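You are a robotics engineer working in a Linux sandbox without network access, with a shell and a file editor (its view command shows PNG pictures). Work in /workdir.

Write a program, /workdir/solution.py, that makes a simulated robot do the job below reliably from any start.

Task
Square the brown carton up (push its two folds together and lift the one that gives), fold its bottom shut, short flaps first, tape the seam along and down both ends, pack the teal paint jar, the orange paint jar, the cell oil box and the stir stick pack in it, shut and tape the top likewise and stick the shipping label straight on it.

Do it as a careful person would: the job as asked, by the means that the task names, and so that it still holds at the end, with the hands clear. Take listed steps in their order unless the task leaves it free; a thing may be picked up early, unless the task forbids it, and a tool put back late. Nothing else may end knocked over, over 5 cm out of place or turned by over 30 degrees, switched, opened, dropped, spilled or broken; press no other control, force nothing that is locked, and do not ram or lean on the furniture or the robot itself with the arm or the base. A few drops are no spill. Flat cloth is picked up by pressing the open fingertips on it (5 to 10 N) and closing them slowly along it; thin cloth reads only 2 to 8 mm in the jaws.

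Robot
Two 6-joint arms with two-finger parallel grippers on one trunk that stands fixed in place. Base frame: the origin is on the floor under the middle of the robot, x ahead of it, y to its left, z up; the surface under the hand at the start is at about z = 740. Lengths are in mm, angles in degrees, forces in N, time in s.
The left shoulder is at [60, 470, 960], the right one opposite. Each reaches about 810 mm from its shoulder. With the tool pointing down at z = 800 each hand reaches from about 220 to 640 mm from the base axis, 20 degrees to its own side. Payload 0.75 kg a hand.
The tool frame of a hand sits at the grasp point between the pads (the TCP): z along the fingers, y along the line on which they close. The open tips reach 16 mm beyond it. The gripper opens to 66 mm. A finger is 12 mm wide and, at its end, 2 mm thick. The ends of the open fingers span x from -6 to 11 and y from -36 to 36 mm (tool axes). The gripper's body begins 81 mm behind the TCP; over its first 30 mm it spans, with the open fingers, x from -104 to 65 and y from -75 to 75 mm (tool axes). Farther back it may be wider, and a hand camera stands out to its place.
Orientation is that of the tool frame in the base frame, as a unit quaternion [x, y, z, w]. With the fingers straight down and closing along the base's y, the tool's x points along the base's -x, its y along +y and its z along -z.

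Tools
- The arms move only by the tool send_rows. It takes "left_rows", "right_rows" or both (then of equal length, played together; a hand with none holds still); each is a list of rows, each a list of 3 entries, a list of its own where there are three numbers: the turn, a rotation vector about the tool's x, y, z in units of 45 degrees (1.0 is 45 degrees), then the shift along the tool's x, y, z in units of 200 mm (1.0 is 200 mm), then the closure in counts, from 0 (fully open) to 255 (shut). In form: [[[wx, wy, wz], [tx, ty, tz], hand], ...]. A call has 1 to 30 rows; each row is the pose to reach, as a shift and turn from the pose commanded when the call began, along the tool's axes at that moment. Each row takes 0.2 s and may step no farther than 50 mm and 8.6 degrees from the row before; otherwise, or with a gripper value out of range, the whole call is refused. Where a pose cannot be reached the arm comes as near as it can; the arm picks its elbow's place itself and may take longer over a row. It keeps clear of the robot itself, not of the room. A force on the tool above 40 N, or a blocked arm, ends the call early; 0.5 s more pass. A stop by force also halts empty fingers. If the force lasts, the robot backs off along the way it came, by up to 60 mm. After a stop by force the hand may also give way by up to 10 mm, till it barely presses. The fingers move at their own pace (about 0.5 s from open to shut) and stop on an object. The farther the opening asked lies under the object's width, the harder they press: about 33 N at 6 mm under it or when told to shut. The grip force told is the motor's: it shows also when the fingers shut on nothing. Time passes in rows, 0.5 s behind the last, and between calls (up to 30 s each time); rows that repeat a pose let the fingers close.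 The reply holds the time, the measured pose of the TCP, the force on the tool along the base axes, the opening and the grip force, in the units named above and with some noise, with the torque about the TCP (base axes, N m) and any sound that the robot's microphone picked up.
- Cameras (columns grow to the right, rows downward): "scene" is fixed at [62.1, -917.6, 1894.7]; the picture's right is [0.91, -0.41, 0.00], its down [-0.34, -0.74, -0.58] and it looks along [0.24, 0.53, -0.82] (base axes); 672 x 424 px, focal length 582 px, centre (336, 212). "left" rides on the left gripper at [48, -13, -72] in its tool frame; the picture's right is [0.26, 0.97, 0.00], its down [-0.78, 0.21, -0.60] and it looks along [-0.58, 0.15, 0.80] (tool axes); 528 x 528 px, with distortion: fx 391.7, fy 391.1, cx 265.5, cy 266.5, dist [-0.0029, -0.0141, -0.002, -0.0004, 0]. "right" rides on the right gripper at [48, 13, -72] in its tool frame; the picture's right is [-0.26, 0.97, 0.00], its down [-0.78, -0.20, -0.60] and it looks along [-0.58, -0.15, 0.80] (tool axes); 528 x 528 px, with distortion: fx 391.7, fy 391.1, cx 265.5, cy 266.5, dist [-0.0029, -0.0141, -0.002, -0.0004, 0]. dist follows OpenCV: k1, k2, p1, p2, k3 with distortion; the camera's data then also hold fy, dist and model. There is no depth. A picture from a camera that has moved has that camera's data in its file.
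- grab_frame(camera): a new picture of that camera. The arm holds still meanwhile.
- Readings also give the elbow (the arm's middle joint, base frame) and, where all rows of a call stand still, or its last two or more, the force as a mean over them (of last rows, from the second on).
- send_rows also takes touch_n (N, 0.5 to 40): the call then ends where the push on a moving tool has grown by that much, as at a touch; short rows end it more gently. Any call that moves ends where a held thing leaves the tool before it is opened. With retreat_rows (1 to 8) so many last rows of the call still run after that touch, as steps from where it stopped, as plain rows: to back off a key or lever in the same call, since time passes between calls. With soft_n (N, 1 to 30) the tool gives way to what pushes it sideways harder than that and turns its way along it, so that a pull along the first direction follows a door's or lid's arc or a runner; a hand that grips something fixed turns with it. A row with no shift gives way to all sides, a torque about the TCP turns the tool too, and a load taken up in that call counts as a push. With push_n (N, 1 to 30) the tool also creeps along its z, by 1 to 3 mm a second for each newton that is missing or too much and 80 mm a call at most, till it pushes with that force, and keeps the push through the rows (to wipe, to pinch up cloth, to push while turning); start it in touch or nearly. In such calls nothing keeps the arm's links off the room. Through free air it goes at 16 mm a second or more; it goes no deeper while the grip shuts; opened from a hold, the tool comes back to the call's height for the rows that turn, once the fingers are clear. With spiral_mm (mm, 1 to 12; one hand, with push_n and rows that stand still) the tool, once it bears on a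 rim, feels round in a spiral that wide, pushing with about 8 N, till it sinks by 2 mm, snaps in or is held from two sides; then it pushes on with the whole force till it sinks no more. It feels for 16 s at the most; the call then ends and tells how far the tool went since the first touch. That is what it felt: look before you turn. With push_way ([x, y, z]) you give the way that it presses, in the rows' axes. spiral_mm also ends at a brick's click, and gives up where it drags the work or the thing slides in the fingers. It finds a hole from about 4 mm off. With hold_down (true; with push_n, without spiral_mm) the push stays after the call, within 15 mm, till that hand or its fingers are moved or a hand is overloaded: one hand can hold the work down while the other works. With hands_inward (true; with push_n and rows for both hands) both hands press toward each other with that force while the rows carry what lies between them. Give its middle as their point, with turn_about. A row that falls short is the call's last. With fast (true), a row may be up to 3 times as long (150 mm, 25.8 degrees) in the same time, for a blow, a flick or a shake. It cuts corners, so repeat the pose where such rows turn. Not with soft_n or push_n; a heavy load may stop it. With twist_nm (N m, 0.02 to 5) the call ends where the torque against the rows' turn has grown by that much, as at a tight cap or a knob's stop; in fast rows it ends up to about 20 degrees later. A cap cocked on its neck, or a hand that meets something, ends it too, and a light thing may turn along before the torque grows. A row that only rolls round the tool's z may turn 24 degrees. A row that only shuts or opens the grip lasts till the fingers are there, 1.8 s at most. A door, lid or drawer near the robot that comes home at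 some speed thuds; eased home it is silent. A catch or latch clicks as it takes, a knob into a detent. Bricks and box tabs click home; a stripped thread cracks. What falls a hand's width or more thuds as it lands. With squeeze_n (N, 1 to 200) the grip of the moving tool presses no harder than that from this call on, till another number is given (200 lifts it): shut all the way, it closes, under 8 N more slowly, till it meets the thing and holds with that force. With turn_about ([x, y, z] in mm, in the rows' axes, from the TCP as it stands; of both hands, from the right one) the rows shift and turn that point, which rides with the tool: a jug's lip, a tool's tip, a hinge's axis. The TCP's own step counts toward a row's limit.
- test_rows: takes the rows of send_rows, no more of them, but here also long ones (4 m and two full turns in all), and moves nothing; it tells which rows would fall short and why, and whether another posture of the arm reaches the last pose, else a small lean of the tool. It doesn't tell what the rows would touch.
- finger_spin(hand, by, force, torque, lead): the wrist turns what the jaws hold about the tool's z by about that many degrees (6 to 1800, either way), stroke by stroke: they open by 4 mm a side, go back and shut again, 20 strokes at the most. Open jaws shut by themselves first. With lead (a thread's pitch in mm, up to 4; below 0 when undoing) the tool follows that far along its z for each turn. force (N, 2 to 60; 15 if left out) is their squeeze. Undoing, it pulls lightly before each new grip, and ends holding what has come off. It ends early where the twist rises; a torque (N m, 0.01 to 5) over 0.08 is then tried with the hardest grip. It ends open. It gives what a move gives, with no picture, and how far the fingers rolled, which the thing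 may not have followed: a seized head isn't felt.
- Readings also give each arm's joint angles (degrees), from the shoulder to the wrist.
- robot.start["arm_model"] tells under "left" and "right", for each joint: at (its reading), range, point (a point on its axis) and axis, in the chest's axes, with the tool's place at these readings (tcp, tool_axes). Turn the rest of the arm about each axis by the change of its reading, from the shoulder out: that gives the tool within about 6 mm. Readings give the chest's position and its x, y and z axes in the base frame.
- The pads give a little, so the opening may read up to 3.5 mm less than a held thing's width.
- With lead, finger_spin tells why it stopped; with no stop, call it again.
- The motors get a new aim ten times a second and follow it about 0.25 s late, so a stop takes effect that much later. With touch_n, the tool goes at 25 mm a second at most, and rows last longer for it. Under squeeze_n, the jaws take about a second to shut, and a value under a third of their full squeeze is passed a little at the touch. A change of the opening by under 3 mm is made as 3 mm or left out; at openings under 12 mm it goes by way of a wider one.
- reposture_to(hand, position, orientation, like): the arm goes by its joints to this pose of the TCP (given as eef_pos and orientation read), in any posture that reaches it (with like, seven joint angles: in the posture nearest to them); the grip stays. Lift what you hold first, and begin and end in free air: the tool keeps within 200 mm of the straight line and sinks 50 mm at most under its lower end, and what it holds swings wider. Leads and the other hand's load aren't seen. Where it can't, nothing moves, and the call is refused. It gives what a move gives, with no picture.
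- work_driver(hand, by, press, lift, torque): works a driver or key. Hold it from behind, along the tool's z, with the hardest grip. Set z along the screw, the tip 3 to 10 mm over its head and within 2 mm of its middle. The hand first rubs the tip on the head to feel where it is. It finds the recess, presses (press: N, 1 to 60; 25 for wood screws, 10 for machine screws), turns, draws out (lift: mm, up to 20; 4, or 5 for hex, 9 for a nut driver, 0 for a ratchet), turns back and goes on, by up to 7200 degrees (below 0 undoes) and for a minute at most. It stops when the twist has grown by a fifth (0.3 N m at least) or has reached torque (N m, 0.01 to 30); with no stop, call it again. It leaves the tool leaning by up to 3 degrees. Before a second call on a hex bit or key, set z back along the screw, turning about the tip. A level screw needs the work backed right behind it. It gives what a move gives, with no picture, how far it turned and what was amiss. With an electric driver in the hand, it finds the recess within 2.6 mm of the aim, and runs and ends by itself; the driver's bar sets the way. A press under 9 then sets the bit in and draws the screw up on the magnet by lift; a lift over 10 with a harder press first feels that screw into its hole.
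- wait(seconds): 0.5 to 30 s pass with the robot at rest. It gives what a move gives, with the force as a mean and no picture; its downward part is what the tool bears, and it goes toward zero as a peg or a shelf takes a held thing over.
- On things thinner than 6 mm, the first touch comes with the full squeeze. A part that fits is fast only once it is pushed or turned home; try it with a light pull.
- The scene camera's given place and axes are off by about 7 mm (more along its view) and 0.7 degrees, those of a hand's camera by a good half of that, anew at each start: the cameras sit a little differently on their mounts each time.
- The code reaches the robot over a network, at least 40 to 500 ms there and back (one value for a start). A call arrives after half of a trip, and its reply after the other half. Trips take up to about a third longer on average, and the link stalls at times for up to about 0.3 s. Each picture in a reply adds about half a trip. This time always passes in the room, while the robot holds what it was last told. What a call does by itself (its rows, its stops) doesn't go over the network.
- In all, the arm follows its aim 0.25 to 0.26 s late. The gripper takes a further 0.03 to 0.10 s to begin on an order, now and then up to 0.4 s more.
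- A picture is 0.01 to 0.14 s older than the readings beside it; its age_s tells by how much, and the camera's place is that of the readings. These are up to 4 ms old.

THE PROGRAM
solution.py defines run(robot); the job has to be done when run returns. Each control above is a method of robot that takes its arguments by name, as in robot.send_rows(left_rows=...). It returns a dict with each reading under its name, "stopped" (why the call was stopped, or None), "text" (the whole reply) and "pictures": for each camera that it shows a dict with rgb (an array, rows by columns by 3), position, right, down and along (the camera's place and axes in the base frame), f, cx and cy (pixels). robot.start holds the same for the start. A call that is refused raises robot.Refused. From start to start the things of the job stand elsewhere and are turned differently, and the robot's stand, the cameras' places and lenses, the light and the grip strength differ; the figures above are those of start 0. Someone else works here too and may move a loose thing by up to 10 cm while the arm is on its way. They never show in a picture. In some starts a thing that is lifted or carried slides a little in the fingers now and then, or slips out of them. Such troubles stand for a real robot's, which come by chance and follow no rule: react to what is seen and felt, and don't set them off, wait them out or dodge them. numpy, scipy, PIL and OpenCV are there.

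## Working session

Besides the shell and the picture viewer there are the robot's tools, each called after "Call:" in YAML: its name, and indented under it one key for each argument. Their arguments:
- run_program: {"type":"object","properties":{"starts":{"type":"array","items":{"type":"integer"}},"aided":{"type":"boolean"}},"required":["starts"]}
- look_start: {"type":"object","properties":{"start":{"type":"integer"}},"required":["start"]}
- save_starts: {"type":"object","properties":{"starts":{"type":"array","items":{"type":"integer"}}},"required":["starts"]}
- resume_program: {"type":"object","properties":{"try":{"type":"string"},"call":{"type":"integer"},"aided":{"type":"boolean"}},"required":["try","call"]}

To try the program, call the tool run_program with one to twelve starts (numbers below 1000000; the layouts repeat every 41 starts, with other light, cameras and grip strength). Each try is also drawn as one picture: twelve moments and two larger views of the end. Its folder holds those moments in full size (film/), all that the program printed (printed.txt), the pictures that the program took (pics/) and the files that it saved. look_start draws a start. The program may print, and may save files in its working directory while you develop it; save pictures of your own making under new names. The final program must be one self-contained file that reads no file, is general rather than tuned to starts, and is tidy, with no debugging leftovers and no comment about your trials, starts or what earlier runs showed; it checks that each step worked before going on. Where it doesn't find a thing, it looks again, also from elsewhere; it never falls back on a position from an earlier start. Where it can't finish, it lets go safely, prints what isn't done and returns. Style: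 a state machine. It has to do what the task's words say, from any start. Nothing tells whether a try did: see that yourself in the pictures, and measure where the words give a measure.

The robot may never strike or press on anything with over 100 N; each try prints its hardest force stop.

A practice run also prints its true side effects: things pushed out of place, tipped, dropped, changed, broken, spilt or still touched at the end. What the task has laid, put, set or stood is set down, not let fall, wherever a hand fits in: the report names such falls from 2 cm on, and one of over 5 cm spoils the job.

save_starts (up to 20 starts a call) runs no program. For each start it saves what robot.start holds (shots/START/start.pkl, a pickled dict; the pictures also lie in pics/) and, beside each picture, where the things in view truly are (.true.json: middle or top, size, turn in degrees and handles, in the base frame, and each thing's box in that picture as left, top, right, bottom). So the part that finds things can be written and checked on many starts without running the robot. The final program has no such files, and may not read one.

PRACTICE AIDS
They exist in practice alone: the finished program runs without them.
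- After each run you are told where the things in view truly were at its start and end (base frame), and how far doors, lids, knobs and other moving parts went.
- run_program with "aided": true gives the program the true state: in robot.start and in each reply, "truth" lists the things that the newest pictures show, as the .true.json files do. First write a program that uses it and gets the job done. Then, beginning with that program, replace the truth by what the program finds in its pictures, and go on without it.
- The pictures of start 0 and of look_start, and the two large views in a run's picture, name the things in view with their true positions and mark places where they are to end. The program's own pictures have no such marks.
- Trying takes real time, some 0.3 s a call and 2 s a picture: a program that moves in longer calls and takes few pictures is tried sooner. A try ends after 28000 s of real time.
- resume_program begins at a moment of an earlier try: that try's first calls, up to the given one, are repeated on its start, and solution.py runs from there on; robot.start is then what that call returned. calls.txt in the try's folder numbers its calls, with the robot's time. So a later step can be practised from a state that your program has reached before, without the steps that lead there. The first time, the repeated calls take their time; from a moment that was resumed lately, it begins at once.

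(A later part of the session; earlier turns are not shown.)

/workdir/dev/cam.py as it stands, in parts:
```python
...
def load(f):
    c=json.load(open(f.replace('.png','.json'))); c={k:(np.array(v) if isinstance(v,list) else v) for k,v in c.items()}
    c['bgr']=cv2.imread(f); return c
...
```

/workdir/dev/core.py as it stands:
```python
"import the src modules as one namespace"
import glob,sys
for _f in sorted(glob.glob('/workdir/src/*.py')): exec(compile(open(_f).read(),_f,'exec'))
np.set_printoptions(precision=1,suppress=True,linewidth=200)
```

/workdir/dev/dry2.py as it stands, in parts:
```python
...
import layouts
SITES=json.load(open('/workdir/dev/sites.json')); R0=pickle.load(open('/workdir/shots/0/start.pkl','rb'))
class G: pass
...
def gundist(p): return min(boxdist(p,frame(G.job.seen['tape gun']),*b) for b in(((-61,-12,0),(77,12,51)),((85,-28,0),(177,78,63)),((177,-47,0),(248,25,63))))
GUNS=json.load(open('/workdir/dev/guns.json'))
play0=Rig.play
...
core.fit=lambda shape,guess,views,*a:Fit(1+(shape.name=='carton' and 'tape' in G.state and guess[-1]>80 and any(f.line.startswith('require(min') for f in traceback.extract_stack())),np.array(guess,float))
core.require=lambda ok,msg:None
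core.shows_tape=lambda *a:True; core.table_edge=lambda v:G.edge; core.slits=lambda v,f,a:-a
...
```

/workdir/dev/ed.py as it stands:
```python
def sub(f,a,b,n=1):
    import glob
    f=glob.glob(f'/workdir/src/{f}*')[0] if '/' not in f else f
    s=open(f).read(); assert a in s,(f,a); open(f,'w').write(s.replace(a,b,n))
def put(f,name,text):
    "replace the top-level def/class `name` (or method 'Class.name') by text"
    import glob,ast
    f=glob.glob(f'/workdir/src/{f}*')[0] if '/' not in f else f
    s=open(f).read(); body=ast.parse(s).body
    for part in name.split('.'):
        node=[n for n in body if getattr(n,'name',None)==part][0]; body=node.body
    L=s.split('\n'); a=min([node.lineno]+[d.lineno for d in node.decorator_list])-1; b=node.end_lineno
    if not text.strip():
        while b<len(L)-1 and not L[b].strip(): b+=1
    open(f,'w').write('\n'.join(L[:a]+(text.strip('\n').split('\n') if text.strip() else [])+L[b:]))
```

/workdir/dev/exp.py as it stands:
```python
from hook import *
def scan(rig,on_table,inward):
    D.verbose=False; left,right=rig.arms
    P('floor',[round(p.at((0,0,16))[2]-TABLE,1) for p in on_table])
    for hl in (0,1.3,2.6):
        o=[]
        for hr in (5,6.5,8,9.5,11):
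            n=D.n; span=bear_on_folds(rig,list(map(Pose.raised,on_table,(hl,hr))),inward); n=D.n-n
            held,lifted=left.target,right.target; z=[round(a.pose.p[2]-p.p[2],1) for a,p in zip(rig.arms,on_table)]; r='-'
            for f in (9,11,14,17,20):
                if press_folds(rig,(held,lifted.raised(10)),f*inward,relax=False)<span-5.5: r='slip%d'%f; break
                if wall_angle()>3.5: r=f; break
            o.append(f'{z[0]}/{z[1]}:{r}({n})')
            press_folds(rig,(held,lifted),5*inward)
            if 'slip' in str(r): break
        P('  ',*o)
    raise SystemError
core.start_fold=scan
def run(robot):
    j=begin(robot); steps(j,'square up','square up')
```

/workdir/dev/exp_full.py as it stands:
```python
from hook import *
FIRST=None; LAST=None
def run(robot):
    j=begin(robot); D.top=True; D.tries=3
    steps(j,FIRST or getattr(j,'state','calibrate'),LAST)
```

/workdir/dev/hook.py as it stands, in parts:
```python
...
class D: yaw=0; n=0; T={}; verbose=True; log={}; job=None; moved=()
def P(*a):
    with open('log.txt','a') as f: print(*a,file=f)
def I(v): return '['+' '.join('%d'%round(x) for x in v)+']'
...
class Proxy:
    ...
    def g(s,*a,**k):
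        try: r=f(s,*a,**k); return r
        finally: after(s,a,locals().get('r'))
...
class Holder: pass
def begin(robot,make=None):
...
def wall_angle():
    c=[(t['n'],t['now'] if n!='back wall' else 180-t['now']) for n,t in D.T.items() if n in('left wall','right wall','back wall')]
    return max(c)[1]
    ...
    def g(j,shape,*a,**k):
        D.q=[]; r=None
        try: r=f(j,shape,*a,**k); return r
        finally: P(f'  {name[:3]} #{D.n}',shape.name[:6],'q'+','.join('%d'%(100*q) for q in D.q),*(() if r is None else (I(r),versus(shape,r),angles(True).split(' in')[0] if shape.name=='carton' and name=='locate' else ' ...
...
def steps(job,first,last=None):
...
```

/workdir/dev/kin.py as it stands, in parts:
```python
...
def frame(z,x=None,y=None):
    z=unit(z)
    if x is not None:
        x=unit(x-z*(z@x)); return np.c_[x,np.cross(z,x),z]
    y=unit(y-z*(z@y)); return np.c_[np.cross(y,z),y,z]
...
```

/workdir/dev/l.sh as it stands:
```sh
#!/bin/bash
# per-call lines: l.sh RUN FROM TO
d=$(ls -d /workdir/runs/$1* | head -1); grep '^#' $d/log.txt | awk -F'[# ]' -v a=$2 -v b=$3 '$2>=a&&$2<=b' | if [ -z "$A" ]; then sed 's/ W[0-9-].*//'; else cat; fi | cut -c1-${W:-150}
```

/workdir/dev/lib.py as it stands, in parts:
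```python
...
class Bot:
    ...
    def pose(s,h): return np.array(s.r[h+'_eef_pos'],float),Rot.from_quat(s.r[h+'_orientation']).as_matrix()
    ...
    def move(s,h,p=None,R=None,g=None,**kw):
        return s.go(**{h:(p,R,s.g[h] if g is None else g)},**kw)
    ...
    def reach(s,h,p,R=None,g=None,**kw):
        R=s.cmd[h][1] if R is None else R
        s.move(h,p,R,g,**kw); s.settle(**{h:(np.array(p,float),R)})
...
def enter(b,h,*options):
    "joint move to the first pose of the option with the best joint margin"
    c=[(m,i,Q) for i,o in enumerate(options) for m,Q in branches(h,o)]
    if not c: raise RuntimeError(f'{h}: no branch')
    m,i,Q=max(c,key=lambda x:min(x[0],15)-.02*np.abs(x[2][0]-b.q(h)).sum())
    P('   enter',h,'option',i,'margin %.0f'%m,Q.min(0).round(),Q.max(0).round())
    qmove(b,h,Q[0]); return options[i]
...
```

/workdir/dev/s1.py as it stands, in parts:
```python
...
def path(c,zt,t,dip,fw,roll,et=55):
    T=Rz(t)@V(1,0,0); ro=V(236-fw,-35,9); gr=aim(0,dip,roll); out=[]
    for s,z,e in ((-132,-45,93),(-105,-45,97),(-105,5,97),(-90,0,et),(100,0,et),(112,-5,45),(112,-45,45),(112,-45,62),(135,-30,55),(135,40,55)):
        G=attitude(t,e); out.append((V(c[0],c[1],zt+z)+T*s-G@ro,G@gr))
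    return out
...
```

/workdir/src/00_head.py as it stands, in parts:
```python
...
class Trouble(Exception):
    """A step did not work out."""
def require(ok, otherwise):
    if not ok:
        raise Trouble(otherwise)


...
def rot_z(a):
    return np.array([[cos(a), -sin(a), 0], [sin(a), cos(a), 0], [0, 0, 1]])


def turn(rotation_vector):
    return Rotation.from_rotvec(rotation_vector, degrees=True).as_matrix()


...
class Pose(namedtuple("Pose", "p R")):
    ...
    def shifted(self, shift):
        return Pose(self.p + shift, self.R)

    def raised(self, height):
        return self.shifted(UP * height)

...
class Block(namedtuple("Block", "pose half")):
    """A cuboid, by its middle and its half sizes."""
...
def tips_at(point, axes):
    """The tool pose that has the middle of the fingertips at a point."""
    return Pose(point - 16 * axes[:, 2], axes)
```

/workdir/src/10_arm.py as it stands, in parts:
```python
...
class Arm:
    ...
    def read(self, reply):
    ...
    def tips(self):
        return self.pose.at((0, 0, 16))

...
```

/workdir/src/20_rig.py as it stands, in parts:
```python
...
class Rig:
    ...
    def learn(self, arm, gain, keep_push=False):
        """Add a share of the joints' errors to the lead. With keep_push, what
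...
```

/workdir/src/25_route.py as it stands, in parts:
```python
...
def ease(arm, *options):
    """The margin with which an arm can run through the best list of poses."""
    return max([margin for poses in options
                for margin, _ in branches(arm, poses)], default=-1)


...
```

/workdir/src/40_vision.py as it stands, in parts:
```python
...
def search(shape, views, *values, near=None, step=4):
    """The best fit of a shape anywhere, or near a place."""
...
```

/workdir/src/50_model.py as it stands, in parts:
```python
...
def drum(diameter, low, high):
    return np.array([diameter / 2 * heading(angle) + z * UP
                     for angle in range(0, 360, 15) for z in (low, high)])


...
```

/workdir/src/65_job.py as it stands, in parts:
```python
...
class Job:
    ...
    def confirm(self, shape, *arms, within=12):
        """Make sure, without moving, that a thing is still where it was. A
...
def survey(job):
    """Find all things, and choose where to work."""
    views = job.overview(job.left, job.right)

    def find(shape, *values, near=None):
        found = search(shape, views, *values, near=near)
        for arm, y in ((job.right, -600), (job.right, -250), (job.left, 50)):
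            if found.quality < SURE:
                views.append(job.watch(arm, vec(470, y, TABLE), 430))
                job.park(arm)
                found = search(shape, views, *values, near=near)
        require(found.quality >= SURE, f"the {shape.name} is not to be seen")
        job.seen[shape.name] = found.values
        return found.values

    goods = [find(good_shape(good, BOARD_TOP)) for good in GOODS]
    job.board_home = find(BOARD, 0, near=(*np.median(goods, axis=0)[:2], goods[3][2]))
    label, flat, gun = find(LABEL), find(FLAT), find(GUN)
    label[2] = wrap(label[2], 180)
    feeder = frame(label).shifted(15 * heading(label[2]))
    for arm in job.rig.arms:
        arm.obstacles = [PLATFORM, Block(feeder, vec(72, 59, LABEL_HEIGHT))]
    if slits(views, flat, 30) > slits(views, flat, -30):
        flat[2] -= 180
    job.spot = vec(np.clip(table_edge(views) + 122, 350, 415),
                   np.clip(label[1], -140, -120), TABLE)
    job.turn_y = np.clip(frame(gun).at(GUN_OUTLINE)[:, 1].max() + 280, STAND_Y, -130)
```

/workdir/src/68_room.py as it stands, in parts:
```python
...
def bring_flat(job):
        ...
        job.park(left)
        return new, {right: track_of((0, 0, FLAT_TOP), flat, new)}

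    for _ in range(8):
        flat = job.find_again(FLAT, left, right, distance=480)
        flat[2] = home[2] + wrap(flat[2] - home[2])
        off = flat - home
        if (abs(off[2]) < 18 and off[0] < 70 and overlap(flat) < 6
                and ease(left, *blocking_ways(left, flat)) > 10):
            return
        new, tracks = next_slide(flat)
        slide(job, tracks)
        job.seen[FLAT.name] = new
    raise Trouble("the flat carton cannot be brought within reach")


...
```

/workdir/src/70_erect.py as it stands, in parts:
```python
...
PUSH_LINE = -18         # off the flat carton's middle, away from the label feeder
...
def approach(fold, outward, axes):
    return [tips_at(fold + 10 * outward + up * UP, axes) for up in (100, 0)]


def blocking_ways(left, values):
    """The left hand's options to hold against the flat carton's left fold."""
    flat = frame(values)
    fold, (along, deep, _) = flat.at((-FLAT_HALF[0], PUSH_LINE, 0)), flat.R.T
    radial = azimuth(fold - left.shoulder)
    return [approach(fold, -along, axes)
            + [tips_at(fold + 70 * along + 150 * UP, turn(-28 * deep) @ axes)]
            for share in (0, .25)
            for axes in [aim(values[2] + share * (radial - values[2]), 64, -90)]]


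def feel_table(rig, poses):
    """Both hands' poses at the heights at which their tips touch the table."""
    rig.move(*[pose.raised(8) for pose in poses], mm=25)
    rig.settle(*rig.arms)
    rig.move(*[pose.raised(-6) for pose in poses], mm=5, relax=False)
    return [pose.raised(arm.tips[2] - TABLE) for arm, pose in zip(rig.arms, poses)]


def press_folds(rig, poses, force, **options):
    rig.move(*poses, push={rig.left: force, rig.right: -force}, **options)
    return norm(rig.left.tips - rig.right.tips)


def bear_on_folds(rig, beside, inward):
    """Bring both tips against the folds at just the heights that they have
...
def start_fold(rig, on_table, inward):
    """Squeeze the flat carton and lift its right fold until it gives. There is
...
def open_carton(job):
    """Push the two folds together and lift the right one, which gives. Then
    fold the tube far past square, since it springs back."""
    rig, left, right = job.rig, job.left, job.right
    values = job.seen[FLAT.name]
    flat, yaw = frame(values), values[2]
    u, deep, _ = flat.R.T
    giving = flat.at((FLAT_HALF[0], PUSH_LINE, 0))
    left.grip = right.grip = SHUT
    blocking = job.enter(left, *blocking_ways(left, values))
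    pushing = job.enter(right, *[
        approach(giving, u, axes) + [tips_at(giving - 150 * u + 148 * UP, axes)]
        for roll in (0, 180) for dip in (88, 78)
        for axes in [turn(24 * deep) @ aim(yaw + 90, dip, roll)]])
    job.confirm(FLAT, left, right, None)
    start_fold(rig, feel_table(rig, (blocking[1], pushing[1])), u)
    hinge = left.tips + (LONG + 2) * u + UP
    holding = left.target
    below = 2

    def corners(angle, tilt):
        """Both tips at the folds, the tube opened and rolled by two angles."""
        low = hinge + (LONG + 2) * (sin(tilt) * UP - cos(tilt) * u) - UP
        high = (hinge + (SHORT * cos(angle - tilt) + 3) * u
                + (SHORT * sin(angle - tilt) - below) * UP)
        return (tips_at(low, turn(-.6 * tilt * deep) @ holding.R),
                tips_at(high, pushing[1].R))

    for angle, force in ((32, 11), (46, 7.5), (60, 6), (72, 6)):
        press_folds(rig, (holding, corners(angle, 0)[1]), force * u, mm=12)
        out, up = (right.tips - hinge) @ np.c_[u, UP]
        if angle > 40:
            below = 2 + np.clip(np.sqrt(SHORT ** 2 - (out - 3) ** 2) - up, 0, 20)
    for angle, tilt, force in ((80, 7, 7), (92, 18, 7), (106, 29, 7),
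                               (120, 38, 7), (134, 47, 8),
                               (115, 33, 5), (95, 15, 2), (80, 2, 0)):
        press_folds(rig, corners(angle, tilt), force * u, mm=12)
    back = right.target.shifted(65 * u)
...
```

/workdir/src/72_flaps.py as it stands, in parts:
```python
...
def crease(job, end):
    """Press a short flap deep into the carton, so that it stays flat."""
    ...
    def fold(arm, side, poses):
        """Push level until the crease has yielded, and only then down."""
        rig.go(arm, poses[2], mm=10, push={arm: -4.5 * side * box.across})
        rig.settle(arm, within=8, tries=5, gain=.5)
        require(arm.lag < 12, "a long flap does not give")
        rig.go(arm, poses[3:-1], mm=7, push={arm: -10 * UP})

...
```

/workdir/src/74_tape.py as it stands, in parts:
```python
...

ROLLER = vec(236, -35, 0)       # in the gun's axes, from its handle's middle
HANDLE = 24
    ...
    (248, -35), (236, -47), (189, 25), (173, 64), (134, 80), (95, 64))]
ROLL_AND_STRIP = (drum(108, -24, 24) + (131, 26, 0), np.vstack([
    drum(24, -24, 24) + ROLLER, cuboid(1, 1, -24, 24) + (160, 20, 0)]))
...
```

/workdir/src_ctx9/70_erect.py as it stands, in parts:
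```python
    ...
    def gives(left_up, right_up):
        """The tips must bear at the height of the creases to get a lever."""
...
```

View /workdir/dev/a.png

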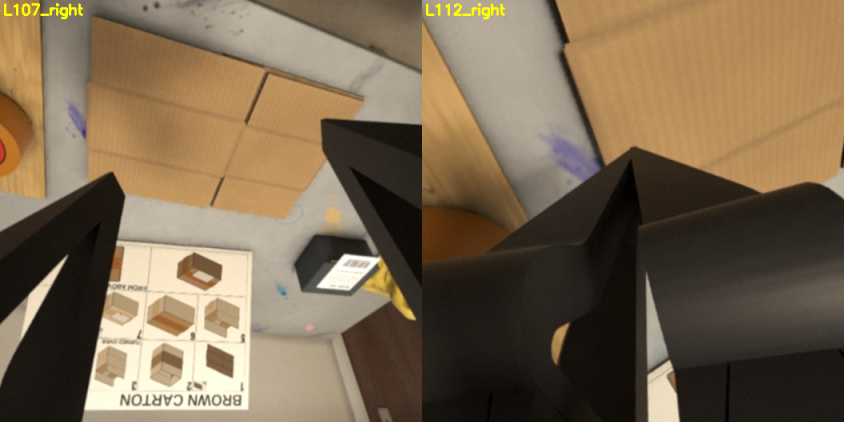

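```bash
cd /workdir && python3 - <<'P'
import sys,json,glob,re; sys.path.insert(0,'dev')
from ed import *
put('70','feel_table','''
def pushing_ways(values):
    """The right hand's options to push and lift the right fold."""
    flat = frame(values)
    fold, (along, deep, _) = flat.at((FLAT_HALF[0], PUSH_LINE, 0)), flat.R.T
    return [approach(fold, along, axes) + [tips_at(fold - 150 * (along - UP), axes)]
            for roll in (0, 180) for dip in (88, 78)
            for axes in [turn(24 * deep) @ aim(values[2] + 90, dip, roll)]]


def feel_table(rig, arm, pose):
    """A pose, moved up or down to where the fingertips touch the table."""
    rig.reach(arm, pose.raised(8), mm=25)
    for height in np.arange(3, -11, -1.5):
        rig.go(arm, pose.raised(height), relax=False)
        if arm.tips[2] > TABLE + height + 2.5:
            return pose.raised(arm.tips[2] - TABLE)
    raise Trouble("the fingers do not find the table")
''')
s=open('src/70_erect.py').read()
a=s.index('    flat, yaw = frame(values), values[2]\n    u, deep'); b=s.index('    hinge = left.tips')
s=s[:a]+'''    flat = frame(values)
    u, deep, _ = flat.R.T
    left.grip = right.grip = SHUT
    blocking = job.enter(left, *blocking_ways(left, values))
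    pushing = job.enter(right, *pushing_ways(values))
    job.confirm(FLAT, left, right, None)
    start_fold(rig, [feel_table(rig, left, blocking[1]),
                     feel_table(rig, right, pushing[1])], u)
'''+s[b:]
open('src/70_erect.py','w').write(s)
sub('68','''                and ease(left, *blocking_ways(left, flat)) > 10):''','''                and ease(left, *blocking_ways(left, flat)) > 10
                and ease(right, *pushing_ways(flat)) > 6):''')
sub('65','''    for arm in job.rig.arms:
        arm.obstacles = [PLATFORM, Block(feeder, vec(72, 59, LABEL_HEIGHT))]
''','''    roll = frame(gun).shifted(rot_z(gun[2]) @ ROLL)
    for arm in job.rig.arms:
        arm.obstacles = [PLATFORM, Block(feeder, vec(72, 59, LABEL_HEIGHT)),
                         Block(roll, vec(50, 50, 63))]
''')
sub('65','frame(gun).at(GUN_OUTLINE)[:, 1].max() + 280','roll.p[1] + 335')
sub('74','''ROLLER = vec(236, -35, 0)       # in the gun's axes, from its handle's middle''','''ROLL, ROLLER = vec(131, 26, 0), vec(236, -35, 0)    # from the handle's middle''')
sub('74','drum(108, -24, 24) + (131, 26, 0)','drum(108, -24, 24) + ROLL')
G=json.load(open('dev/guns.json'))
for f in sorted(glob.glob('runs/*/log.txt')):
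    s=int(re.search(r'start(\d+)',f)[1])%41
    m=re.search(r'loc #\d+ tape g q\S+ \[(\S+) (\S+) (\S+)\]',open(f).read())
    if m and str(s) not in G: G[str(s)]=[float(m[1]),float(m[2]),(float(m[3])+180)%360-180]
json.dump(G,open('dev/guns.json','w'))
sub('/workdir/dev/dry2.py','core.require=lambda','core.feel_table=lambda rig,arm,pose:(rig.go(arm,pose),pose)[1]; core.start_fold=lambda rig,o,u:core.bear_on_folds(rig,o,u)\ncore.require=lambda')
P
python3 dev/dry2.py 6 10 15 28 30 32 36 22 38 4 13 7 | cut -c1-230
```

```text
6 x360 c574 p149 open_cart99:rgun=19 bear_on_f58:rgun=19 press_fol51:rgun=19 squeeze49:rgun=20 roll_over68:rgun=16 roll_over69:rgun=16 
10 x354 c600 p158 open_cart99:rgun=13 bear_on_f58:rgun=13 press_fol51:rgun=15 squeeze49:rgun=9 roll_over68:rgun=10 roll_over69:rgun=14 
15 x366 c593 p155 open_cart99:rgun=6 bear_on_f58:rgun=6 press_fol51:rgun=6 
28 x351 c602 p158 open_cart99:rgun=8 bear_on_f58:rgun=8 press_fol51:rgun=8 
30 x415 c607 p156 open_cart99:rgun=8 bear_on_f58:rgun=8 press_fol51:rgun=8 roll_over68:rgun=15 
32 x360 c602 p158 open_cart99:rgun=6 bear_on_f58:rgun=6 press_fol51:rgun=6 
36 x350 c591 p156 open_cart99:rgun=11 bear_on_f58:rgun=11 press_fol51:rgun=14 roll_over68:rgun=18 roll_over69:rgun=16 
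22 x381 c584 p152 squeeze49:rgun=9 roll_over68:rgun=9 
38 x402 c591 p153 squeeze49:rgun=14 roll_over68:rgun=15 
4 x396 c598 p153  
13 x350 c611 p156  
7 x350 c566 p146  
```

```bash
cd /workdir && python3 - <<'P'
import sys,json,glob,re; sys.path.insert(0,'dev')
from ed import *
sub('70','for dip in (88, 78)','for dip in (88, 78, 68)')
sub('/workdir/dev/exp.py',"j=begin(robot); steps(j,'square up','square up')","j=begin(robot); g=j.seen[GUN.name]; j.right.obstacles.append(Block(frame(g).shifted(rot_z(g[2])@ROLL),vec(50,50,63))); steps(j,'bring carton','square up')")
S=json.load(open('dev/sites.json'))
for f in sorted(glob.glob('runs/12[23]*/log.txt')):
    s=int(re.search(r'start(\d+)',f)[1])%41
    m=re.search(r'spot \[(\d+)',open(f).read()); S[s]['e']=int(m[1])-134
json.dump(S,open('dev/sites.json','w'))
P
python3 dev/dry2.py -u "stand up" 6 10 15 28 30 32 36 | cut -c1-230; grep -m1 "== bring" runs/123_start{93,110}/log.txt
```

```text
6 x350 c42 p18 open_cart99:rgun=19 bear_on_f58:rgun=19 press_fol51:rgun=19 
10 x360 c50 p20 open_cart99:rgun=12 bear_on_f58:rgun=12 press_fol51:rgun=14 
15 x350 c40 p17 open_cart99:rgun=6 bear_on_f58:rgun=6 press_fol51:rgun=6 
28 x405 c40 p17 open_cart99:rgun=17 bear_on_f58:rgun=17 press_fol51:rgun=19 
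30 x415 c60 p23 open_cart99:rgun=8 bear_on_f58:rgun=8 press_fol51:rgun=8 
32 x354 c50 p20 open_cart99:rgun=6 bear_on_f58:rgun=6 press_fol51:rgun=6 
36 x354 c50 p20 open_cart99:rgun=11 bear_on_f58:rgun=11 press_fol51:rgun=13 
runs/123_start93/log.txt:== bring carton @91
runs/123_start110/log.txt:== bring carton @101
```

Call:
resume_program:
  try: "123_start93"
  call: 96
  aided: true

```text
start 93: the program ran to its end; ended at 349 s after 63 calls; force stops 1, the hardest at 44 N; side effects: none; picture: runs/126_start93/film.png
truly, at the start (base frame, mm): brown carton middle [384.0, -130.0, 742.0], turned -94.0 degrees; teal paint jar middle [420.0, 173.0, 769.0], turned -90.0 degrees; brown carton inside top [339.0, -127.0, 818.0], turned -94.0 degrees; orange paint jar middle [420.0, 73.0, 769.0], turned -90.0 degrees; cell oil box middle [320.0, 188.0, 766.0], turned -90.0 degrees; stir stick pack middle [320.0, 85.0, 761.0], turned -90.0 degrees; shipping label middle [554.0, 53.0, 815.0], turned -90.0 degrees; brown carton left bottom flap middle [301.0, -94.0, 748.0], turned to 0.0 degrees (shut 90.0, open 0.0); order board middle [365.0, 123.0, 744.0], turned -90.0 degrees; brown carton left wall middle [386.0, -100.0, 748.0], turned to 2.0 degrees (shut 90.0, open 0.0); brown carton front bottom flap middle [295.0, -124.0, 742.0], turned to 0.0 degrees (shut 90.0, open 0.0); brown carton back bottom flap middle [285.0, -273.0, 751.0], turned to 0.0 degrees (shut 90.0, open 0.0); brown carton left top flap middle [471.0, -105.0, 748.0], turned to 0.0 degrees (shut 90.0, open 0.0); brown carton back wall middle [374.0, -279.0, 751.0], turned to 178.0 degrees (shut 90.0, open 0.0); brown carton front top flap middle [473.0, -136.0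, 742.0], turned to 0.0 degrees (shut 90.0, open 0.0); brown carton right bottom flap middle [287.0, -304.0, 744.0], turned to -0.0 degrees (shut 90.0, open 0.0)
truly, at the end (base frame, mm): brown carton middle [381.0, -153.0, 742.0], turned -88.0 degrees; teal paint jar middle [424.0, 204.0, 769.0], turned -90.0 degrees; brown carton inside top [336.0, -155.0, 818.0], turned -88.0 degrees; orange paint jar middle [423.0, 104.0, 769.0], turned -90.0 degrees; cell oil box middle [324.0, 220.0, 766.0], turned -90.0 degrees; stir stick pack middle [323.0, 117.0, 761.0], turned -90.0 degrees; shipping label middle [554.0, 53.0, 815.0], turned -90.0 degrees; red tape gun middle [439.0, -568.0, 777.0], turned 2.0 degrees; tape gun board middle [440.0, -577.0, 744.0], turned -90.0 degrees; brown carton right wall middle [386.0, -334.0, 744.0], turned to 2.0 degrees (shut 90.0, open 0.0); brown carton right bottom flap middle [301.0, -336.0, 744.0], turned to 0.1 degrees (shut 90.0, open 0.0); brown carton back wall middle [385.0, -303.0, 751.0], turned to 178.0 degrees (shut 90.0, open 0.0); brown carton back bottom flap middle [296.0, -306.0, 751.0], turned to 0.0 degrees (shut 90.0, open 0.0); brown carton right top flap middle [471.0, -331.0, 744.0], turned to 0.0 degrees (shut 90.0, open 0.0); brown carton back top flap middle [474.0, -300.0, 751.0], turned to 0.0 degrees (shut 90.0, open 0.0)
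truly, parts that move: brown carton left bottom flap turns from 90 (shut) to 0 (open) degrees: 0 at the start, 0 to 0 on the way, 0 at the end; brown carton left wall turns from 90 (shut) to 0 (open) degrees: 2 at the start, 2 to 2 on the way, 2 at the end; brown carton front bottom flap turns from 90 (shut) to 0 (open) degrees: 0 at the start, 0 to 0.3 on the way, 0.3 at the end; brown carton back bottom flap turns from 90 (shut) to 0 (open) degrees: 0 at the start, 0 to 0 on the way, 0 at the end; brown carton left top flap turns from 90 (shut) to 0 (open) degrees: 0 at the start, 0 to 0 on the way, 0 at the end; brown carton back wall turns from 90 (shut) to 0 (open) degrees: 178 at the start, 178 to 178 on the way, 178 at the end; brown carton front top flap turns from 90 (shut) to 0 (open) degrees: 0 at the start, 0 to 0 on the way, 0 at the end; brown carton right bottom flap turns from 90 (shut) to 0 (open) degrees: -0 at the start, -0 to 0.1 on the way, 0.1 at the end
```

Call:
resume_program:
  try: "123_start110"
  call: 106
  aided: true

```text
start 110: the program ran to its end; ended at 290 s after 45 calls; force stops 0; side effects: order board was pushed out of place; picture: runs/127_start110/film.png
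truly, at the start (base frame, mm): brown carton middle [461.0, -124.0, 742.0], turned -88.0 degrees; teal paint jar middle [490.0, 182.0, 769.0], turned -103.0 degrees; brown carton inside top [417.0, -126.0, 818.0], turned -88.0 degrees; orange paint jar middle [468.0, 85.0, 769.0], turned -103.0 degrees; cell oil box middle [395.0, 219.0, 766.0], turned -103.0 degrees; stir stick pack middle [373.0, 118.0, 761.0], turned -103.0 degrees; shipping label middle [621.0, 131.0, 815.0], turned -83.0 degrees; brown carton left bottom flap middle [375.0, -98.0, 748.0], turned to 0.0 degrees (shut 90.0, open 0.0); order board middle [425.0, 146.0, 744.0], turned -103.0 degrees; brown carton front bottom flap middle [372.0, -128.0, 742.0], turned to 0.0 degrees (shut 90.0, open 0.0); brown carton left wall middle [460.0, -94.0, 748.0], turned to 2.0 degrees (shut 90.0, open 0.0); brown carton back bottom flap middle [379.0, -278.0, 751.0], turned to 0.0 degrees (shut 90.0, open 0.0); brown carton right bottom flap middle [384.0, -308.0, 744.0], turned to -0.0 degrees (shut 90.0, open 0.0); brown carton back wall middle [467.0, -274.0, 751.0], turned to 178.0 degrees (shut 90.0, open 0.0); brown carton left top flap middle [545.0, -91.0, 748.0], turned to 0.0 degrees (shut 90.0, open 0.0); brown carton front top flap middle [550.0, -121.0, 742.0], turned to 0.0 degrees (shut 90.0, open 0.0)
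truly, at the end (base frame, mm): brown carton middle [471.0, -100.0, 742.0], turned -91.0 degrees; teal paint jar middle [495.0, 238.0, 769.0], turned -105.0 degrees; brown carton inside top [426.0, -100.0, 819.0], turned -91.0 degrees; orange paint jar middle [470.0, 141.0, 769.0], turned -105.0 degrees; cell oil box middle [401.0, 278.0, 766.0], turned -105.0 degrees; stir stick pack middle [376.0, 178.0, 761.0], turned -104.0 degrees; shipping label middle [621.0, 131.0, 815.0], turned -83.0 degrees; brown carton left bottom flap middle [386.0, -69.0, 748.0], turned to 0.4 degrees (shut 90.0, open 0.0); brown carton left wall middle [471.0, -70.0, 748.0], turned to 2.0 degrees (shut 90.0, open 0.0); brown carton front bottom flap middle [382.0, -99.0, 742.0], turned to -0.1 degrees (shut 90.0, open 0.0); brown carton right wall middle [469.0, -280.0, 744.0], turned to 2.0 degrees (shut 90.0, open 0.0); brown carton right bottom flap middle [384.0, -279.0, 744.0], turned to 0.0 degrees (shut 90.0, open 0.0); brown carton back wall middle [469.0, -250.0, 751.0], turned to 178.0 degrees (shut 90.0, open 0.0); brown carton back bottom flap middle [381.0, -249.0, 751.0], turned to 0.0 degrees (shut 90.0, open 0.0); brown carton left top flap middle [556.0, -71.0, 748.0], turned to 0.0 degrees (shut 90.0, open 0.0); brown carton right top flap middle [554.0, -281.0, 744.0], turned to 0.0 degrees (shut 90.0, open 0.0)
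truly, parts that move: brown carton left bottom flap turns from 90 (shut) to 0 (open) degrees: 0 at the start, 0 to 0.4 on the way, 0.4 at the end; brown carton front bottom flap turns from 90 (shut) to 0 (open) degrees: 0 at the start, -0.1 to 0 on the way, -0.1 at the end; brown carton left wall turns from 90 (shut) to 0 (open) degrees: 2 at the start, 2 to 2 on the way, 2 at the end; brown carton back bottom flap turns from 90 (shut) to 0 (open) degrees: 0 at the start, 0 to 0 on the way, 0 at the end; brown carton right bottom flap turns from 90 (shut) to 0 (open) degrees: -0 at the start, -0 to -0 on the way, 0 at the end; brown carton back wall turns from 90 (shut) to 0 (open) degrees: 178 at the start, 178 to 178 on the way, 178 at the end; brown carton left top flap turns from 90 (shut) to 0 (open) degrees: 0 at the start, 0 to 0 on the way, 0 at the end; brown carton front top flap turns from 90 (shut) to 0 (open) degrees: 0 at the start, 0 to 0 on the way, 0 at the end
```

```bash
cd /workdir && for r in $(ls -d runs/12[67]_*); do grep -E "TROUBLE" $r/log.txt | cut -c1-150; grep -A8 -B9 floor $r/log.txt | cut -c1-170; done
```

```text
! TROUBLE 152 square up: stopped in row 2 (right hand): the force on the tool passed its limit at 44 N (the readings are from after the stop); the com
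#110 l [378 -16 751] e[2 -3 3] F[-6 8 4] g0 W2
#111 l [377 -16 746] e[2 -3 3] F[-5 8 4] g0 W2
#112 r [347 -394 747] e[-4 -1 -1] F[-3 1 4] g0 W2
#113 r [352 -393 748] e[2 -1 0] F[-3 0 3] g0 W2
#114 r [352 -392 744] e[2 0 1] F[-4 -1 5] g0 W2
#115 r [353 -392 742] e[2 1 1] F[-2 -1 4] g0 W2
#116 r [352 -392 741] e[2 0 1] F[-4 -1 5] g0 W2
#117 r [352 -392 741] e[2 0 2] F[-10 -4 20] g0 W2
#118 r [352 -392 741] e[2 0 4] F[-10 -5 22] g0 W2
floor [np.float64(6.2), np.float64(0.8)]
   -0.2/5.0:-(7) 0.8/6.6:slip17(7)
    STOPPED 150 stopped in row 2 (right hand): the force on the tool passed its limit at 44 N (the readings are from
! TROUBLE 152 square up: stopped in row 2 (right hand): the force on the tool passed its limit at 44 N (the readings are from after the stop); the commanded pose is now t
END 161
#119 l [436 -1 748] e[-2 2 0] F[-7 7 3] g0 W2
#120 l [438 -5 749] e[1 -2 1] F[-5 6 3] g0 W2
#121 l [439 -6 746] e[2 -3 3] F[-5 5 4] g0 W2
#122 r [456 -383 748] e[0 -1 0] F[-4 -1 4] g0 W2
#123 r [456 -384 743] e[-1 -2 0] F[-4 -1 4] g0 W2
#124 r [455 -384 741] e[-1 -1 0] F[-5 -1 4] g0 W2
#125 r [456 -384 741] e[-1 -1 1] F[-6 -1 7] g0 W2
#126 r [456 -384 741] e[-1 -1 2] F[-9 -1 11] g0 W2
#127 r [456 -384 741] e[0 -1 4] F[-15 -4 20] g0 W2
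floor [np.float64(6.3), np.float64(0.6)]
   0.4/5.9:slip11(5)
   2.1/5.5:slip11(7)
   6.1/3.6:slip11(5)
FAILED 153 SystemError() [('exp.py', 20), ('90_main.py', 59), ('70_erect.py', 98), ('exp.py', 17)]
```

```bash
cd /workdir && python3 - <<'P'
import sys,json,glob,re; sys.path.insert(0,'dev')
from ed import *
put('70','feel_table','''
def feel_table(rig, arm, pose):
    """A pose, moved up or down to where the fingertips touch the table."""
    rig.reach(arm, pose.raised(10), mm=25)
    rig.go(arm, pose.raised(6), relax=False)
    friction = arm.force[2]
    for height in np.arange(3, -11, -1.5):
        rig.go(arm, pose.raised(height), relax=False)
        if arm.force[2] > friction + 6:
            return pose.raised(arm.tips[2] - TABLE)
    raise Trouble("the fingers do not find the table")
''')
put('70','press_folds','''
def press_folds(rig, poses, force, down=0, **options):
    """Push the hands toward each other. Returns their distance."""
    rig.move(*poses, push={rig.left: force - down * UP, rig.right: -force}, **options)
    return norm(rig.left.tips - rig.right.tips)
''')
put('70','bear_on_folds','''
def bear_on_fold(rig, beside, inward):
    """Bring the right fingertips against the fold, and keep their height."""
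    right = rig.right
    rig.reach(right, beside, mm=10)
    for _ in range(4):
        rig.go(right, beside.shifted(12 * inward), mm=6, relax=False,
               push={right: .5 * inward})
        if abs(right.pose.p[2] - beside.p[2]) < .6:
            break
        rig.learn(right, .7, keep_push=True)
    return right.target
''')
put('70','start_fold','''
def start_fold(rig, stop, beside, along):
    """Push the flat carton against the left fingertips, which stand on the
    table, and lift its right fold until it gives. There is a lever only if the
    right ones bear at the height of the crease."""
    left, right = rig.arms
    beside = feel_table(rig, right, beside)
    rig.reach(left, stop.raised(8), mm=25)
    rig.go(left, stop, mm=5, push={left: -3 * UP})
    stop = stop.shifted(12 * along)
    rig.go(left, stop, mm=6, relax=False)
    for height in (8, 9.5, 6.5, 2.5):
        bearing = bear_on_fold(rig, beside.raised(height), -along)
        span = press_folds(rig, (stop, bearing), 9 * along, 8, relax=False)
        for force, lift in ((14, 10), (17, 22), (19, 36), (20, 48), (20, 62)):
            if press_folds(rig, (stop, bearing.raised(lift)), force * along, 8,
                           relax=False) < span - 5.5:
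                require(right.tips[2] > TABLE + 25, "a finger slipped over its fold")
                return
        for force in (9, 0):
            press_folds(rig, (stop, bearing), force * along, 8, mm=15)
    raise Trouble("the fold did not give")
''')
sub('70','''    start_fold(rig, [feel_table(rig, left, blocking[1]),
                     feel_table(rig, right, pushing[1])], u)
''','''    start_fold(rig, blocking[1], pushing[1], u)
''')
sub('70','press_folds(rig, (holding, corners(angle, 0)[1]), force * u, mm=12)','press_folds(rig, (holding, corners(angle, 0)[1]), force * u, 4, mm=12)')
sub('/workdir/dev/dry2.py','core.start_fold=lambda rig,o,u:core.bear_on_folds(rig,o,u)','core.start_fold=lambda rig,a,b,u:(rig.move(a,b),rig.move(a.shifted(12*u),b.shifted(8*UP-12*u)))')
P
cat > dev/exp.py <<'P'
from hook import *
sf=core.start_fold
def scan(rig,stop0,beside0,along):
    left,right=rig.arms
    beside = feel_table(rig, right, beside0); stop=stop0
    rig.reach(left, stop.raised(8), mm=25)
    rig.go(left, stop, mm=5, push={left: -3 * UP})
    stop = stop.shifted(12 * along)
    rig.go(left, stop, mm=6, relax=False)
    P('floor',round(beside.at((0,0,16))[2]-TABLE,1)); D.verbose=False
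    for hr in (5,6,7,8,9,10):
            n=D.n; b=bear_on_fold(rig,beside.raised(hr),-along); n=D.n-n
            span = press_folds(rig, (stop, b), 9 * along, 8, relax=False)
            z=[round(left.tips[2]-TABLE,1),round(right.pose.p[2]-beside.p[2],1)]; r='-'
            for f in (9,11,14,17,20):
                if press_folds(rig,(stop,b.raised(10)),f*along,8,relax=False)<span-5.5: r='slip%d'%f; break
                if wall_angle()>3.5: r=f; break
            P(f'   {z[0]}/{z[1]}:{r}({n})',I(left.force),I(right.force))
            for f in (7,0): press_folds(rig,(stop,b),f*along,8)
            if 'slip' in str(r): raise SystemError
    D.verbose=True; rig.go(left,stop0.raised(3)); rig.go(right,beside0.raised(10)); sf(rig,stop0,beside0,along)
core.start_fold=scan
def run(robot):
    j=begin(robot); D.tries=1; g=j.seen[GUN.name]; j.right.obstacles.append(Block(frame(g).shifted(rot_z(g[2])@ROLL),vec(50,50,63))); steps(j,'bring carton','square up')
P
```

```text
(no output)
```

Call:
resume_program:
  try: "123_start93"
  call: 96
  aided: true

```text
start 93: the program ran to its end; ended at 438 s after 113 calls; force stops 0; side effects: none; picture: runs/128_start93/film.png
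truly, at the start (base frame, mm): brown carton middle [384.0, -130.0, 742.0], turned -94.0 degrees; teal paint jar middle [420.0, 173.0, 769.0], turned -90.0 degrees; brown carton inside top [339.0, -127.0, 818.0], turned -94.0 degrees; orange paint jar middle [420.0, 73.0, 769.0], turned -90.0 degrees; cell oil box middle [320.0, 188.0, 766.0], turned -90.0 degrees; stir stick pack middle [320.0, 85.0, 761.0], turned -90.0 degrees; shipping label middle [554.0, 53.0, 815.0], turned -90.0 degrees; brown carton left bottom flap middle [301.0, -94.0, 748.0], turned to 0.0 degrees (shut 90.0, open 0.0); order board middle [365.0, 123.0, 744.0], turned -90.0 degrees; brown carton left wall middle [386.0, -100.0, 748.0], turned to 2.0 degrees (shut 90.0, open 0.0); brown carton front bottom flap middle [295.0, -124.0, 742.0], turned to 0.0 degrees (shut 90.0, open 0.0); brown carton back bottom flap middle [285.0, -273.0, 751.0], turned to 0.0 degrees (shut 90.0, open 0.0); brown carton left top flap middle [471.0, -105.0, 748.0], turned to 0.0 degrees (shut 90.0, open 0.0); brown carton back wall middle [374.0, -279.0, 751.0], turned to 178.0 degrees (shut 90.0, open 0.0); brown carton front top flap middle [473.0, -136.0, 742.0], turned to 0.0 degrees (shut 90.0, open 0.0); brown carton right bottom flap middle [287.0, -304.0, 744.0], turned to -0.0 degrees (shut 90.0, open 0.0)
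truly, at the end (base frame, mm): brown carton middle [388.0, -131.0, 742.0], turned -95.0 degrees; teal paint jar middle [424.0, 204.0, 769.0], turned -90.0 degrees; orange paint jar middle [423.0, 104.0, 769.0], turned -90.0 degrees; cell oil box middle [324.0, 220.0, 766.0], turned -90.0 degrees; stir stick pack middle [323.0, 117.0, 761.0], turned -90.0 degrees; shipping label middle [554.0, 53.0, 815.0], turned -90.0 degrees; brown carton back bottom flap middle [296.0, -165.0, 890.0], turned to 0.0 degrees (shut 90.0, open 0.0); brown carton left bottom flap middle [310.0, -38.0, 816.0], turned to 0.0 degrees (shut 90.0, open 0.0); brown carton back wall middle [384.0, -172.0, 890.0], turned to 106.0 degrees (shut 90.0, open 0.0); brown carton right bottom flap middle [292.0, -251.0, 815.0], turned to 0.2 degrees (shut 90.0, open 0.0); brown carton left wall middle [395.0, -45.0, 816.0], turned to 74.0 degrees (shut 90.0, open 0.0); brown carton right wall middle [377.0, -258.0, 815.0], turned to 74.0 degrees (shut 90.0, open 0.0); brown carton back top flap middle [473.0, -180.0, 890.0], turned to 0.0 degrees (shut 90.0, open 0.0); order board middle [368.0, 154.0, 744.0], turned -90.0 degrees; brown carton left top flap middle [479.0, -52.0, 816.0], turned to 0.0 degrees (shut 90.0, open 0.0); brown carton right top flap middle [462.0, -265.0, 815.0], turned to 0.0 degrees (shut 90.0, open 0.0)
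truly, parts that move: brown carton left bottom flap turns from 90 (shut) to 0 (open) degrees: 0 at the start, 0 to 0 on the way, 0 at the end; brown carton left wall turns from 90 (shut) to 0 (open) degrees: 2 at the start, 2 to 135 on the way, 74 at the end; brown carton front bottom flap turns from 90 (shut) to 0 (open) degrees: 0 at the start, 0 to 0.3 on the way, 0.3 at the end; brown carton back bottom flap turns from 90 (shut) to 0 (open) degrees: 0 at the start, 0 to 0 on the way, 0 at the end; brown carton left top flap turns from 90 (shut) to 0 (open) degrees: 0 at the start, 0 to 0 on the way, 0 at the end; brown carton back wall turns from 90 (shut) to 0 (open) degrees: 178 at the start, 45 to 178 on the way, 106 at the end; brown carton front top flap turns from 90 (shut) to 0 (open) degrees: 0 at the start, 0 to 0.1 on the way, 0.1 at the end; brown carton right bottom flap turns from 90 (shut) to 0 (open) degrees: -0 at the start, -0 to 0.2 on the way, 0.2 at the end
```

```bash
cd /workdir && for r in $(ls -d runs/128_*); do grep -A38 -B4 floor $r/log.txt | cut -c1-130; done
```

```text
#114 r [352 -392 741] e[2 0 1] F[-6 -4 10] g0 W2
#115 l [375 -12 749] e[0 1 1] F[-3 3 4] g0 W2
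#116 l [375 -12 740] e[0 1 0] F[-6 8 6] g0 W2
#117 l [379 -20 740] e[5 6 0] F[-7 13 6] g0 W2
floor 1.0
   0.1/4.8:17(3) [1 20 10] [4 -18 -4]
   0.3/5.9:14(5) [4 14 7] [3 -14 -6]
   0.3/7.5:14(6) [3 12 10] [0 -15 -7]
   0.2/7.9:9(3) [5 6 9] [3 -10 -8]
   0.2/9.1:9(3) [3 8 11] [5 -10 -8]
   0.3/9.9:9(2) [2 9 7] [4 -11 -8]
#171 l [374 -14 742] e[-1 0 -1] F[7 -10 -6] g0 W2
#172 r [351 -392 751] e[1 0 1] F[0 1 3] g0 W2
#173 r [351 -392 751] e[1 0 1] F[2 1 2] g0 W2
#174 r [351 -393 746] e[1 -1 0] F[0 -1 4] g0 W2
#175 r [352 -393 744] e[2 0 1] F[0 0 4] g0 W2
#176 r [351 -393 742] e[1 0 1] F[-3 0 3] g0 W2
#177 r [351 -393 741] e[0 0 1] F[-4 0 6] g0 W2
#178 r [351 -393 741] e[1 0 2] F[-12 -3 20] g0 W2
#179 l [375 -12 746] e[-1 1 -2] F[4 -7 -8] g0 W2
#180 l [376 -13 749] e[0 0 1] F[3 -3 -6] g0 W2
#181 l [377 -13 740] e[1 1 0] F[-1 2 3] g0 W2
#182 l [377 -22 740] e[3 4 0] F[-7 10 5] g0 W2
#183 r [351 -393 749] e[1 -1 0] F[5 0 -7] g0 W2
#184 r [352 -383 750] e[1 -2 1] F[-2 -3 0] g0 W2
#185 r [353 -383 749] e[2 -2 0] F[-4 -2 7] g0 W2
#186 l [377 -22 740] e[2 3 0] F[0 12 9] g0 r [352 -383 747] e[1 -2 -2] F[-7 -10 4] g0 W2
#187 l [377 -22 740] e[2 3 0] F[-2 20 10] g0 r [354 -382 757] e[3 -1 -2] F[6 -13 -7] g0 W5
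#188 l [377 -22 740] e[3 3 0] F[-4 24 11] g0 r [351 -381 769] e[0 0 -2] F[-1 -16 -6] g0 W9
#189 l [377 -22 740] e[2 3 0] F[-3 28 12] g0 r [351 -378 784] e[0 3 0] F[-1 -17 -5] g0 W15
#190 l [377 -23 740] e[2 2 0] F[0 23 9] g0 r [350 -373 798] e[-1 7 1] F[-2 -14 -4] g0 W21
#191 l [377 -23 740] e[2 2 0] F[-1 22 9] g0 r [348 -368 812] e[-3 13 1] F[0 -10 -4] g0 W27
#192 l [376 -23 740] e[2 2 0] F[0 13 7] g0 r [353 -364 820] e[-1 1 2] F[-2 -12 -1] g0 W31
#193 l [377 -23 740] e[2 2 0] F[0 10 10] g0 r [357 -342 850] e[2 -1 2] F[-1 -9 -2] g0 W45
#194 l [376 -23 740] e[2 2 0] F[-5 14 9] g0 r [359 -312 873] e[2 0 4] F[-2 -6 2] g0 W60
#195 l [376 -23 740] e[2 2 0] F[-5 14 9] g0 r [360 -281 887] e[0 3 5] F[-1 -4 0] g0 W73
#196 l [368 -27 762] e[-8 -3 -4] F[6 -4 -7] g0 r [359 -275 889] e[0 6 7] F[-6 -6 6] g0 W82
#197 l [369 -39 805] e[-7 -6 -1] F[8 -6 -6] g0 r [360 -271 890] e[0 8 7] F[-5 -6 12] g0 W97
#198 l [365 -55 839] e[-10 -6 -4] F[9 -8 -1] g0 r [360 -263 892] e[0 8 6] F[-4 -5 12] g0 W110
#199 l [360 -76 869] e[-13 -8 -2] F[2 -2 -7] g0 r [361 -250 893] e[-1 8 5] F[-6 -4 5] g0 W126
#200 l [365 -91 891] e[-8 -1 -5] F[-8 17 0] g0 r [362 -244 893] e[0 1 4] F[-5 -11 8] g0 W135
#201 l [364 -65 856] e[-11 -7 0] F[2 -1 -1] g0 r [359 -252 892] e[-2 6 4] F[6 3 2] g0 W120
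#202 l [374 -32 797] e[-2 -2 2] F[-5 8 2] g0 r [359 -260 891] e[-2 3 4] F[6 2 4] g0 W98
```

```bash
cd /workdir && sed -i 's/for height in (8, 9.5, 6.5, 2.5):/for height in (8.7, 10, 7, 2.5):/' src/70_erect.py && cp dev/exp_full.py dev/exp.py && awk '/== pack orange/{f=1} f' runs/123_start110/log.txt | grep -v "^#" | cut -c1-140; dev/l.sh 123_start110 566 575; dev/l.sh 123_start110 608 620; cat dev/p.py | head -5;  python3 dev/p.py 123
```

```text
== pack orange jar @532
  loc #538 carton q67 [398 -215 96 2 0 6]  W89 B:90,-,-,90
  loc #541 orange q73 [465 147 2] d[-3 2 0] 
  con #544 orange q88 [467 145 0] d[-1 0 0] 
  loc #562 orange q59,59,0,0,0 [375 -14 6] d[-2 -3 0] 
  con #566 orange q58 [372 -10 4] d[-5 0 0] 
    STOPPED 573 stopped in row 5 (right hand): the held thing left the tool; the commanded pose is now the measured 
! TROUBLE 575 pack orange jar: stopped in row 5 (right hand): the held thing left the tool; the commanded pose is now the measured one ['76:
    [('oran', '[204 -23]', 740.0, 0, -103)] W89
== pack orange jar @579
  loc #585 carton q68 [398 -215 96 2 0 6]  W89 B:90,-,-,90
  loc #588 orange q58,59,31,0 [350 -12 5] d[-1 2 0] 
  con #591 orange q59 [350 -17 23] d[-1 -3 0] 
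  loc #609 orange q56,58,0,0,0 [377 -11 6] d[-1 -3 0] 
  con #612 orange q57 [373 -8 11] d[-5 0 0] 
! TROUBLE 618 pack orange jar: the orange paint jar is not held ['76:189', '76:176', '76:105', '65:10']
    [('oran', '[158 65]', 740.0, 0, -100)] W89
== pack orange jar @627
  loc #633 carton q66 [398 -215 96 2 1 6]  W89 B:90,-,-,90
  loc #636 orange q0,65,33 [441 -47 6] d[-2 2 0] 
! TROUBLE 636 pack orange jar: the orange paint jar is too close to the carton ['76:188', '76:148', '76:98', '76:140']
    [('teal', '[-21 44]', 742.0, 7, -109), ('oran', '[158 64]', 740.0, 0, -100)] W89
END 642
#567 r [376 -10 803] e[2 0 2] F[-1 -2 2] g66
#568 r [374 -11 786] e[1 -1 -1] F[1 1 3] g66
#569 r [374 -11 773] e[1 -1 0] F[1 2 3] g66
#570 r [373 -10 771] e[0 0 -2] F[0 -4 4] g51
#571 r [373 -10 771] e[0 0 -2] F[-2 -4 4] g51
#572 r [371 -10 792] e[-2 -1 -1] F[0 1 -7] g51
#575 r [372 -11 865] e[-1 -1 0] F[-2 -3 -2] g0
#610 r [380 -12 973] e[1 -1 0] F[-4 -12 -2] g66
#611 r [378 -12 819] e[0 -1 1] F[1 0 3] g66
#613 r [375 -9 802] e[-1 -1 1] F[0 2 4] g66
#614 r [374 -6 787] e[-1 2 0] F[0 1 3] g66
#615 r [374 -6 775] e[-1 1 2] F[0 2 3] g66
#616 r [376 -9 773] e[1 -1 0] F[0 3 3] g41
#617 r [376 -9 771] e[0 -1 -2] F[-2 -4 2] g7
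#618 r [376 -9 771] e[1 -2 -2] F[0 -2 2] g0
#619 l [373 470 1112] e[-1 0 -2] F[0 0 0] g66
#620 r [375 -8 824] e[0 0 1] F[0 1 -6] g0
"p.py RUNGLOB [FROM TO]: goods in true box axes"
from hook import *
def rel(j,T,age):
    t=T['inside']; D.T=T; W=wall_angle(); u=heading(t['yaw']); nn=-np.cross(UP,u); c=vec(*t['top'])+75*cos(W)*u+75*(sin(W)-1)*nn
    B=Box(*c[:2],j.box.seam+wrap(t['yaw']-j.box.seam,180),ON_BOTTOM); A=np.c_[B.along,B.across,UP]
107 t[-24 -13 3 7] o[-14 -103 3 5] c[-12 -89 45 5 -10] s[39 -39 7 0 3] est[-7 -49] dshift[-1 6]
114 t[-21 46 3 7] o[-17 -48 3 6] c[13 -15 23 42 -41] s[43 19 7 0 0] est[-4 3] dshift[-1 1]
118 t[-87 39 3 7] o[-86 -36 3 6] c[-66 -41 43 6 -21] s[-24 9 7 0 3] est[-68 -4] dshift[4 -1]
t85 t[-19 44 3 6] o[-13 -48 3 5] c[-5 -35 45 5 -10] s[44 19 7 0 1] est[1 7] dshift[3 4]
t88 t[-18 46 3 6] o[-20 -27 3 6] c[-7 -36 45 6 -4] s[43 21 7 0 2] est[-3 -5] dshift[-2 -4]
t92 t[-82 -13 3 6] o[-79 -106 3 5] c[-68 -92 45 5 -10] s[-19 -36 7 0 0] est[-66 -49] dshift[-3 7]
t97 t[-92 39 2 6] o[-91 -37 2 6] c[-63 -21 14 48 -15] s[-30 10 7 0 1] est[-78 -13] dshift[0 -4]
t99 t[-19 44 3 6] o[-17 -33 3 6] c[-10 -36 45 6 0] s[43 20 7 0 2] est[-3 0] dshift[-1 -1]
```

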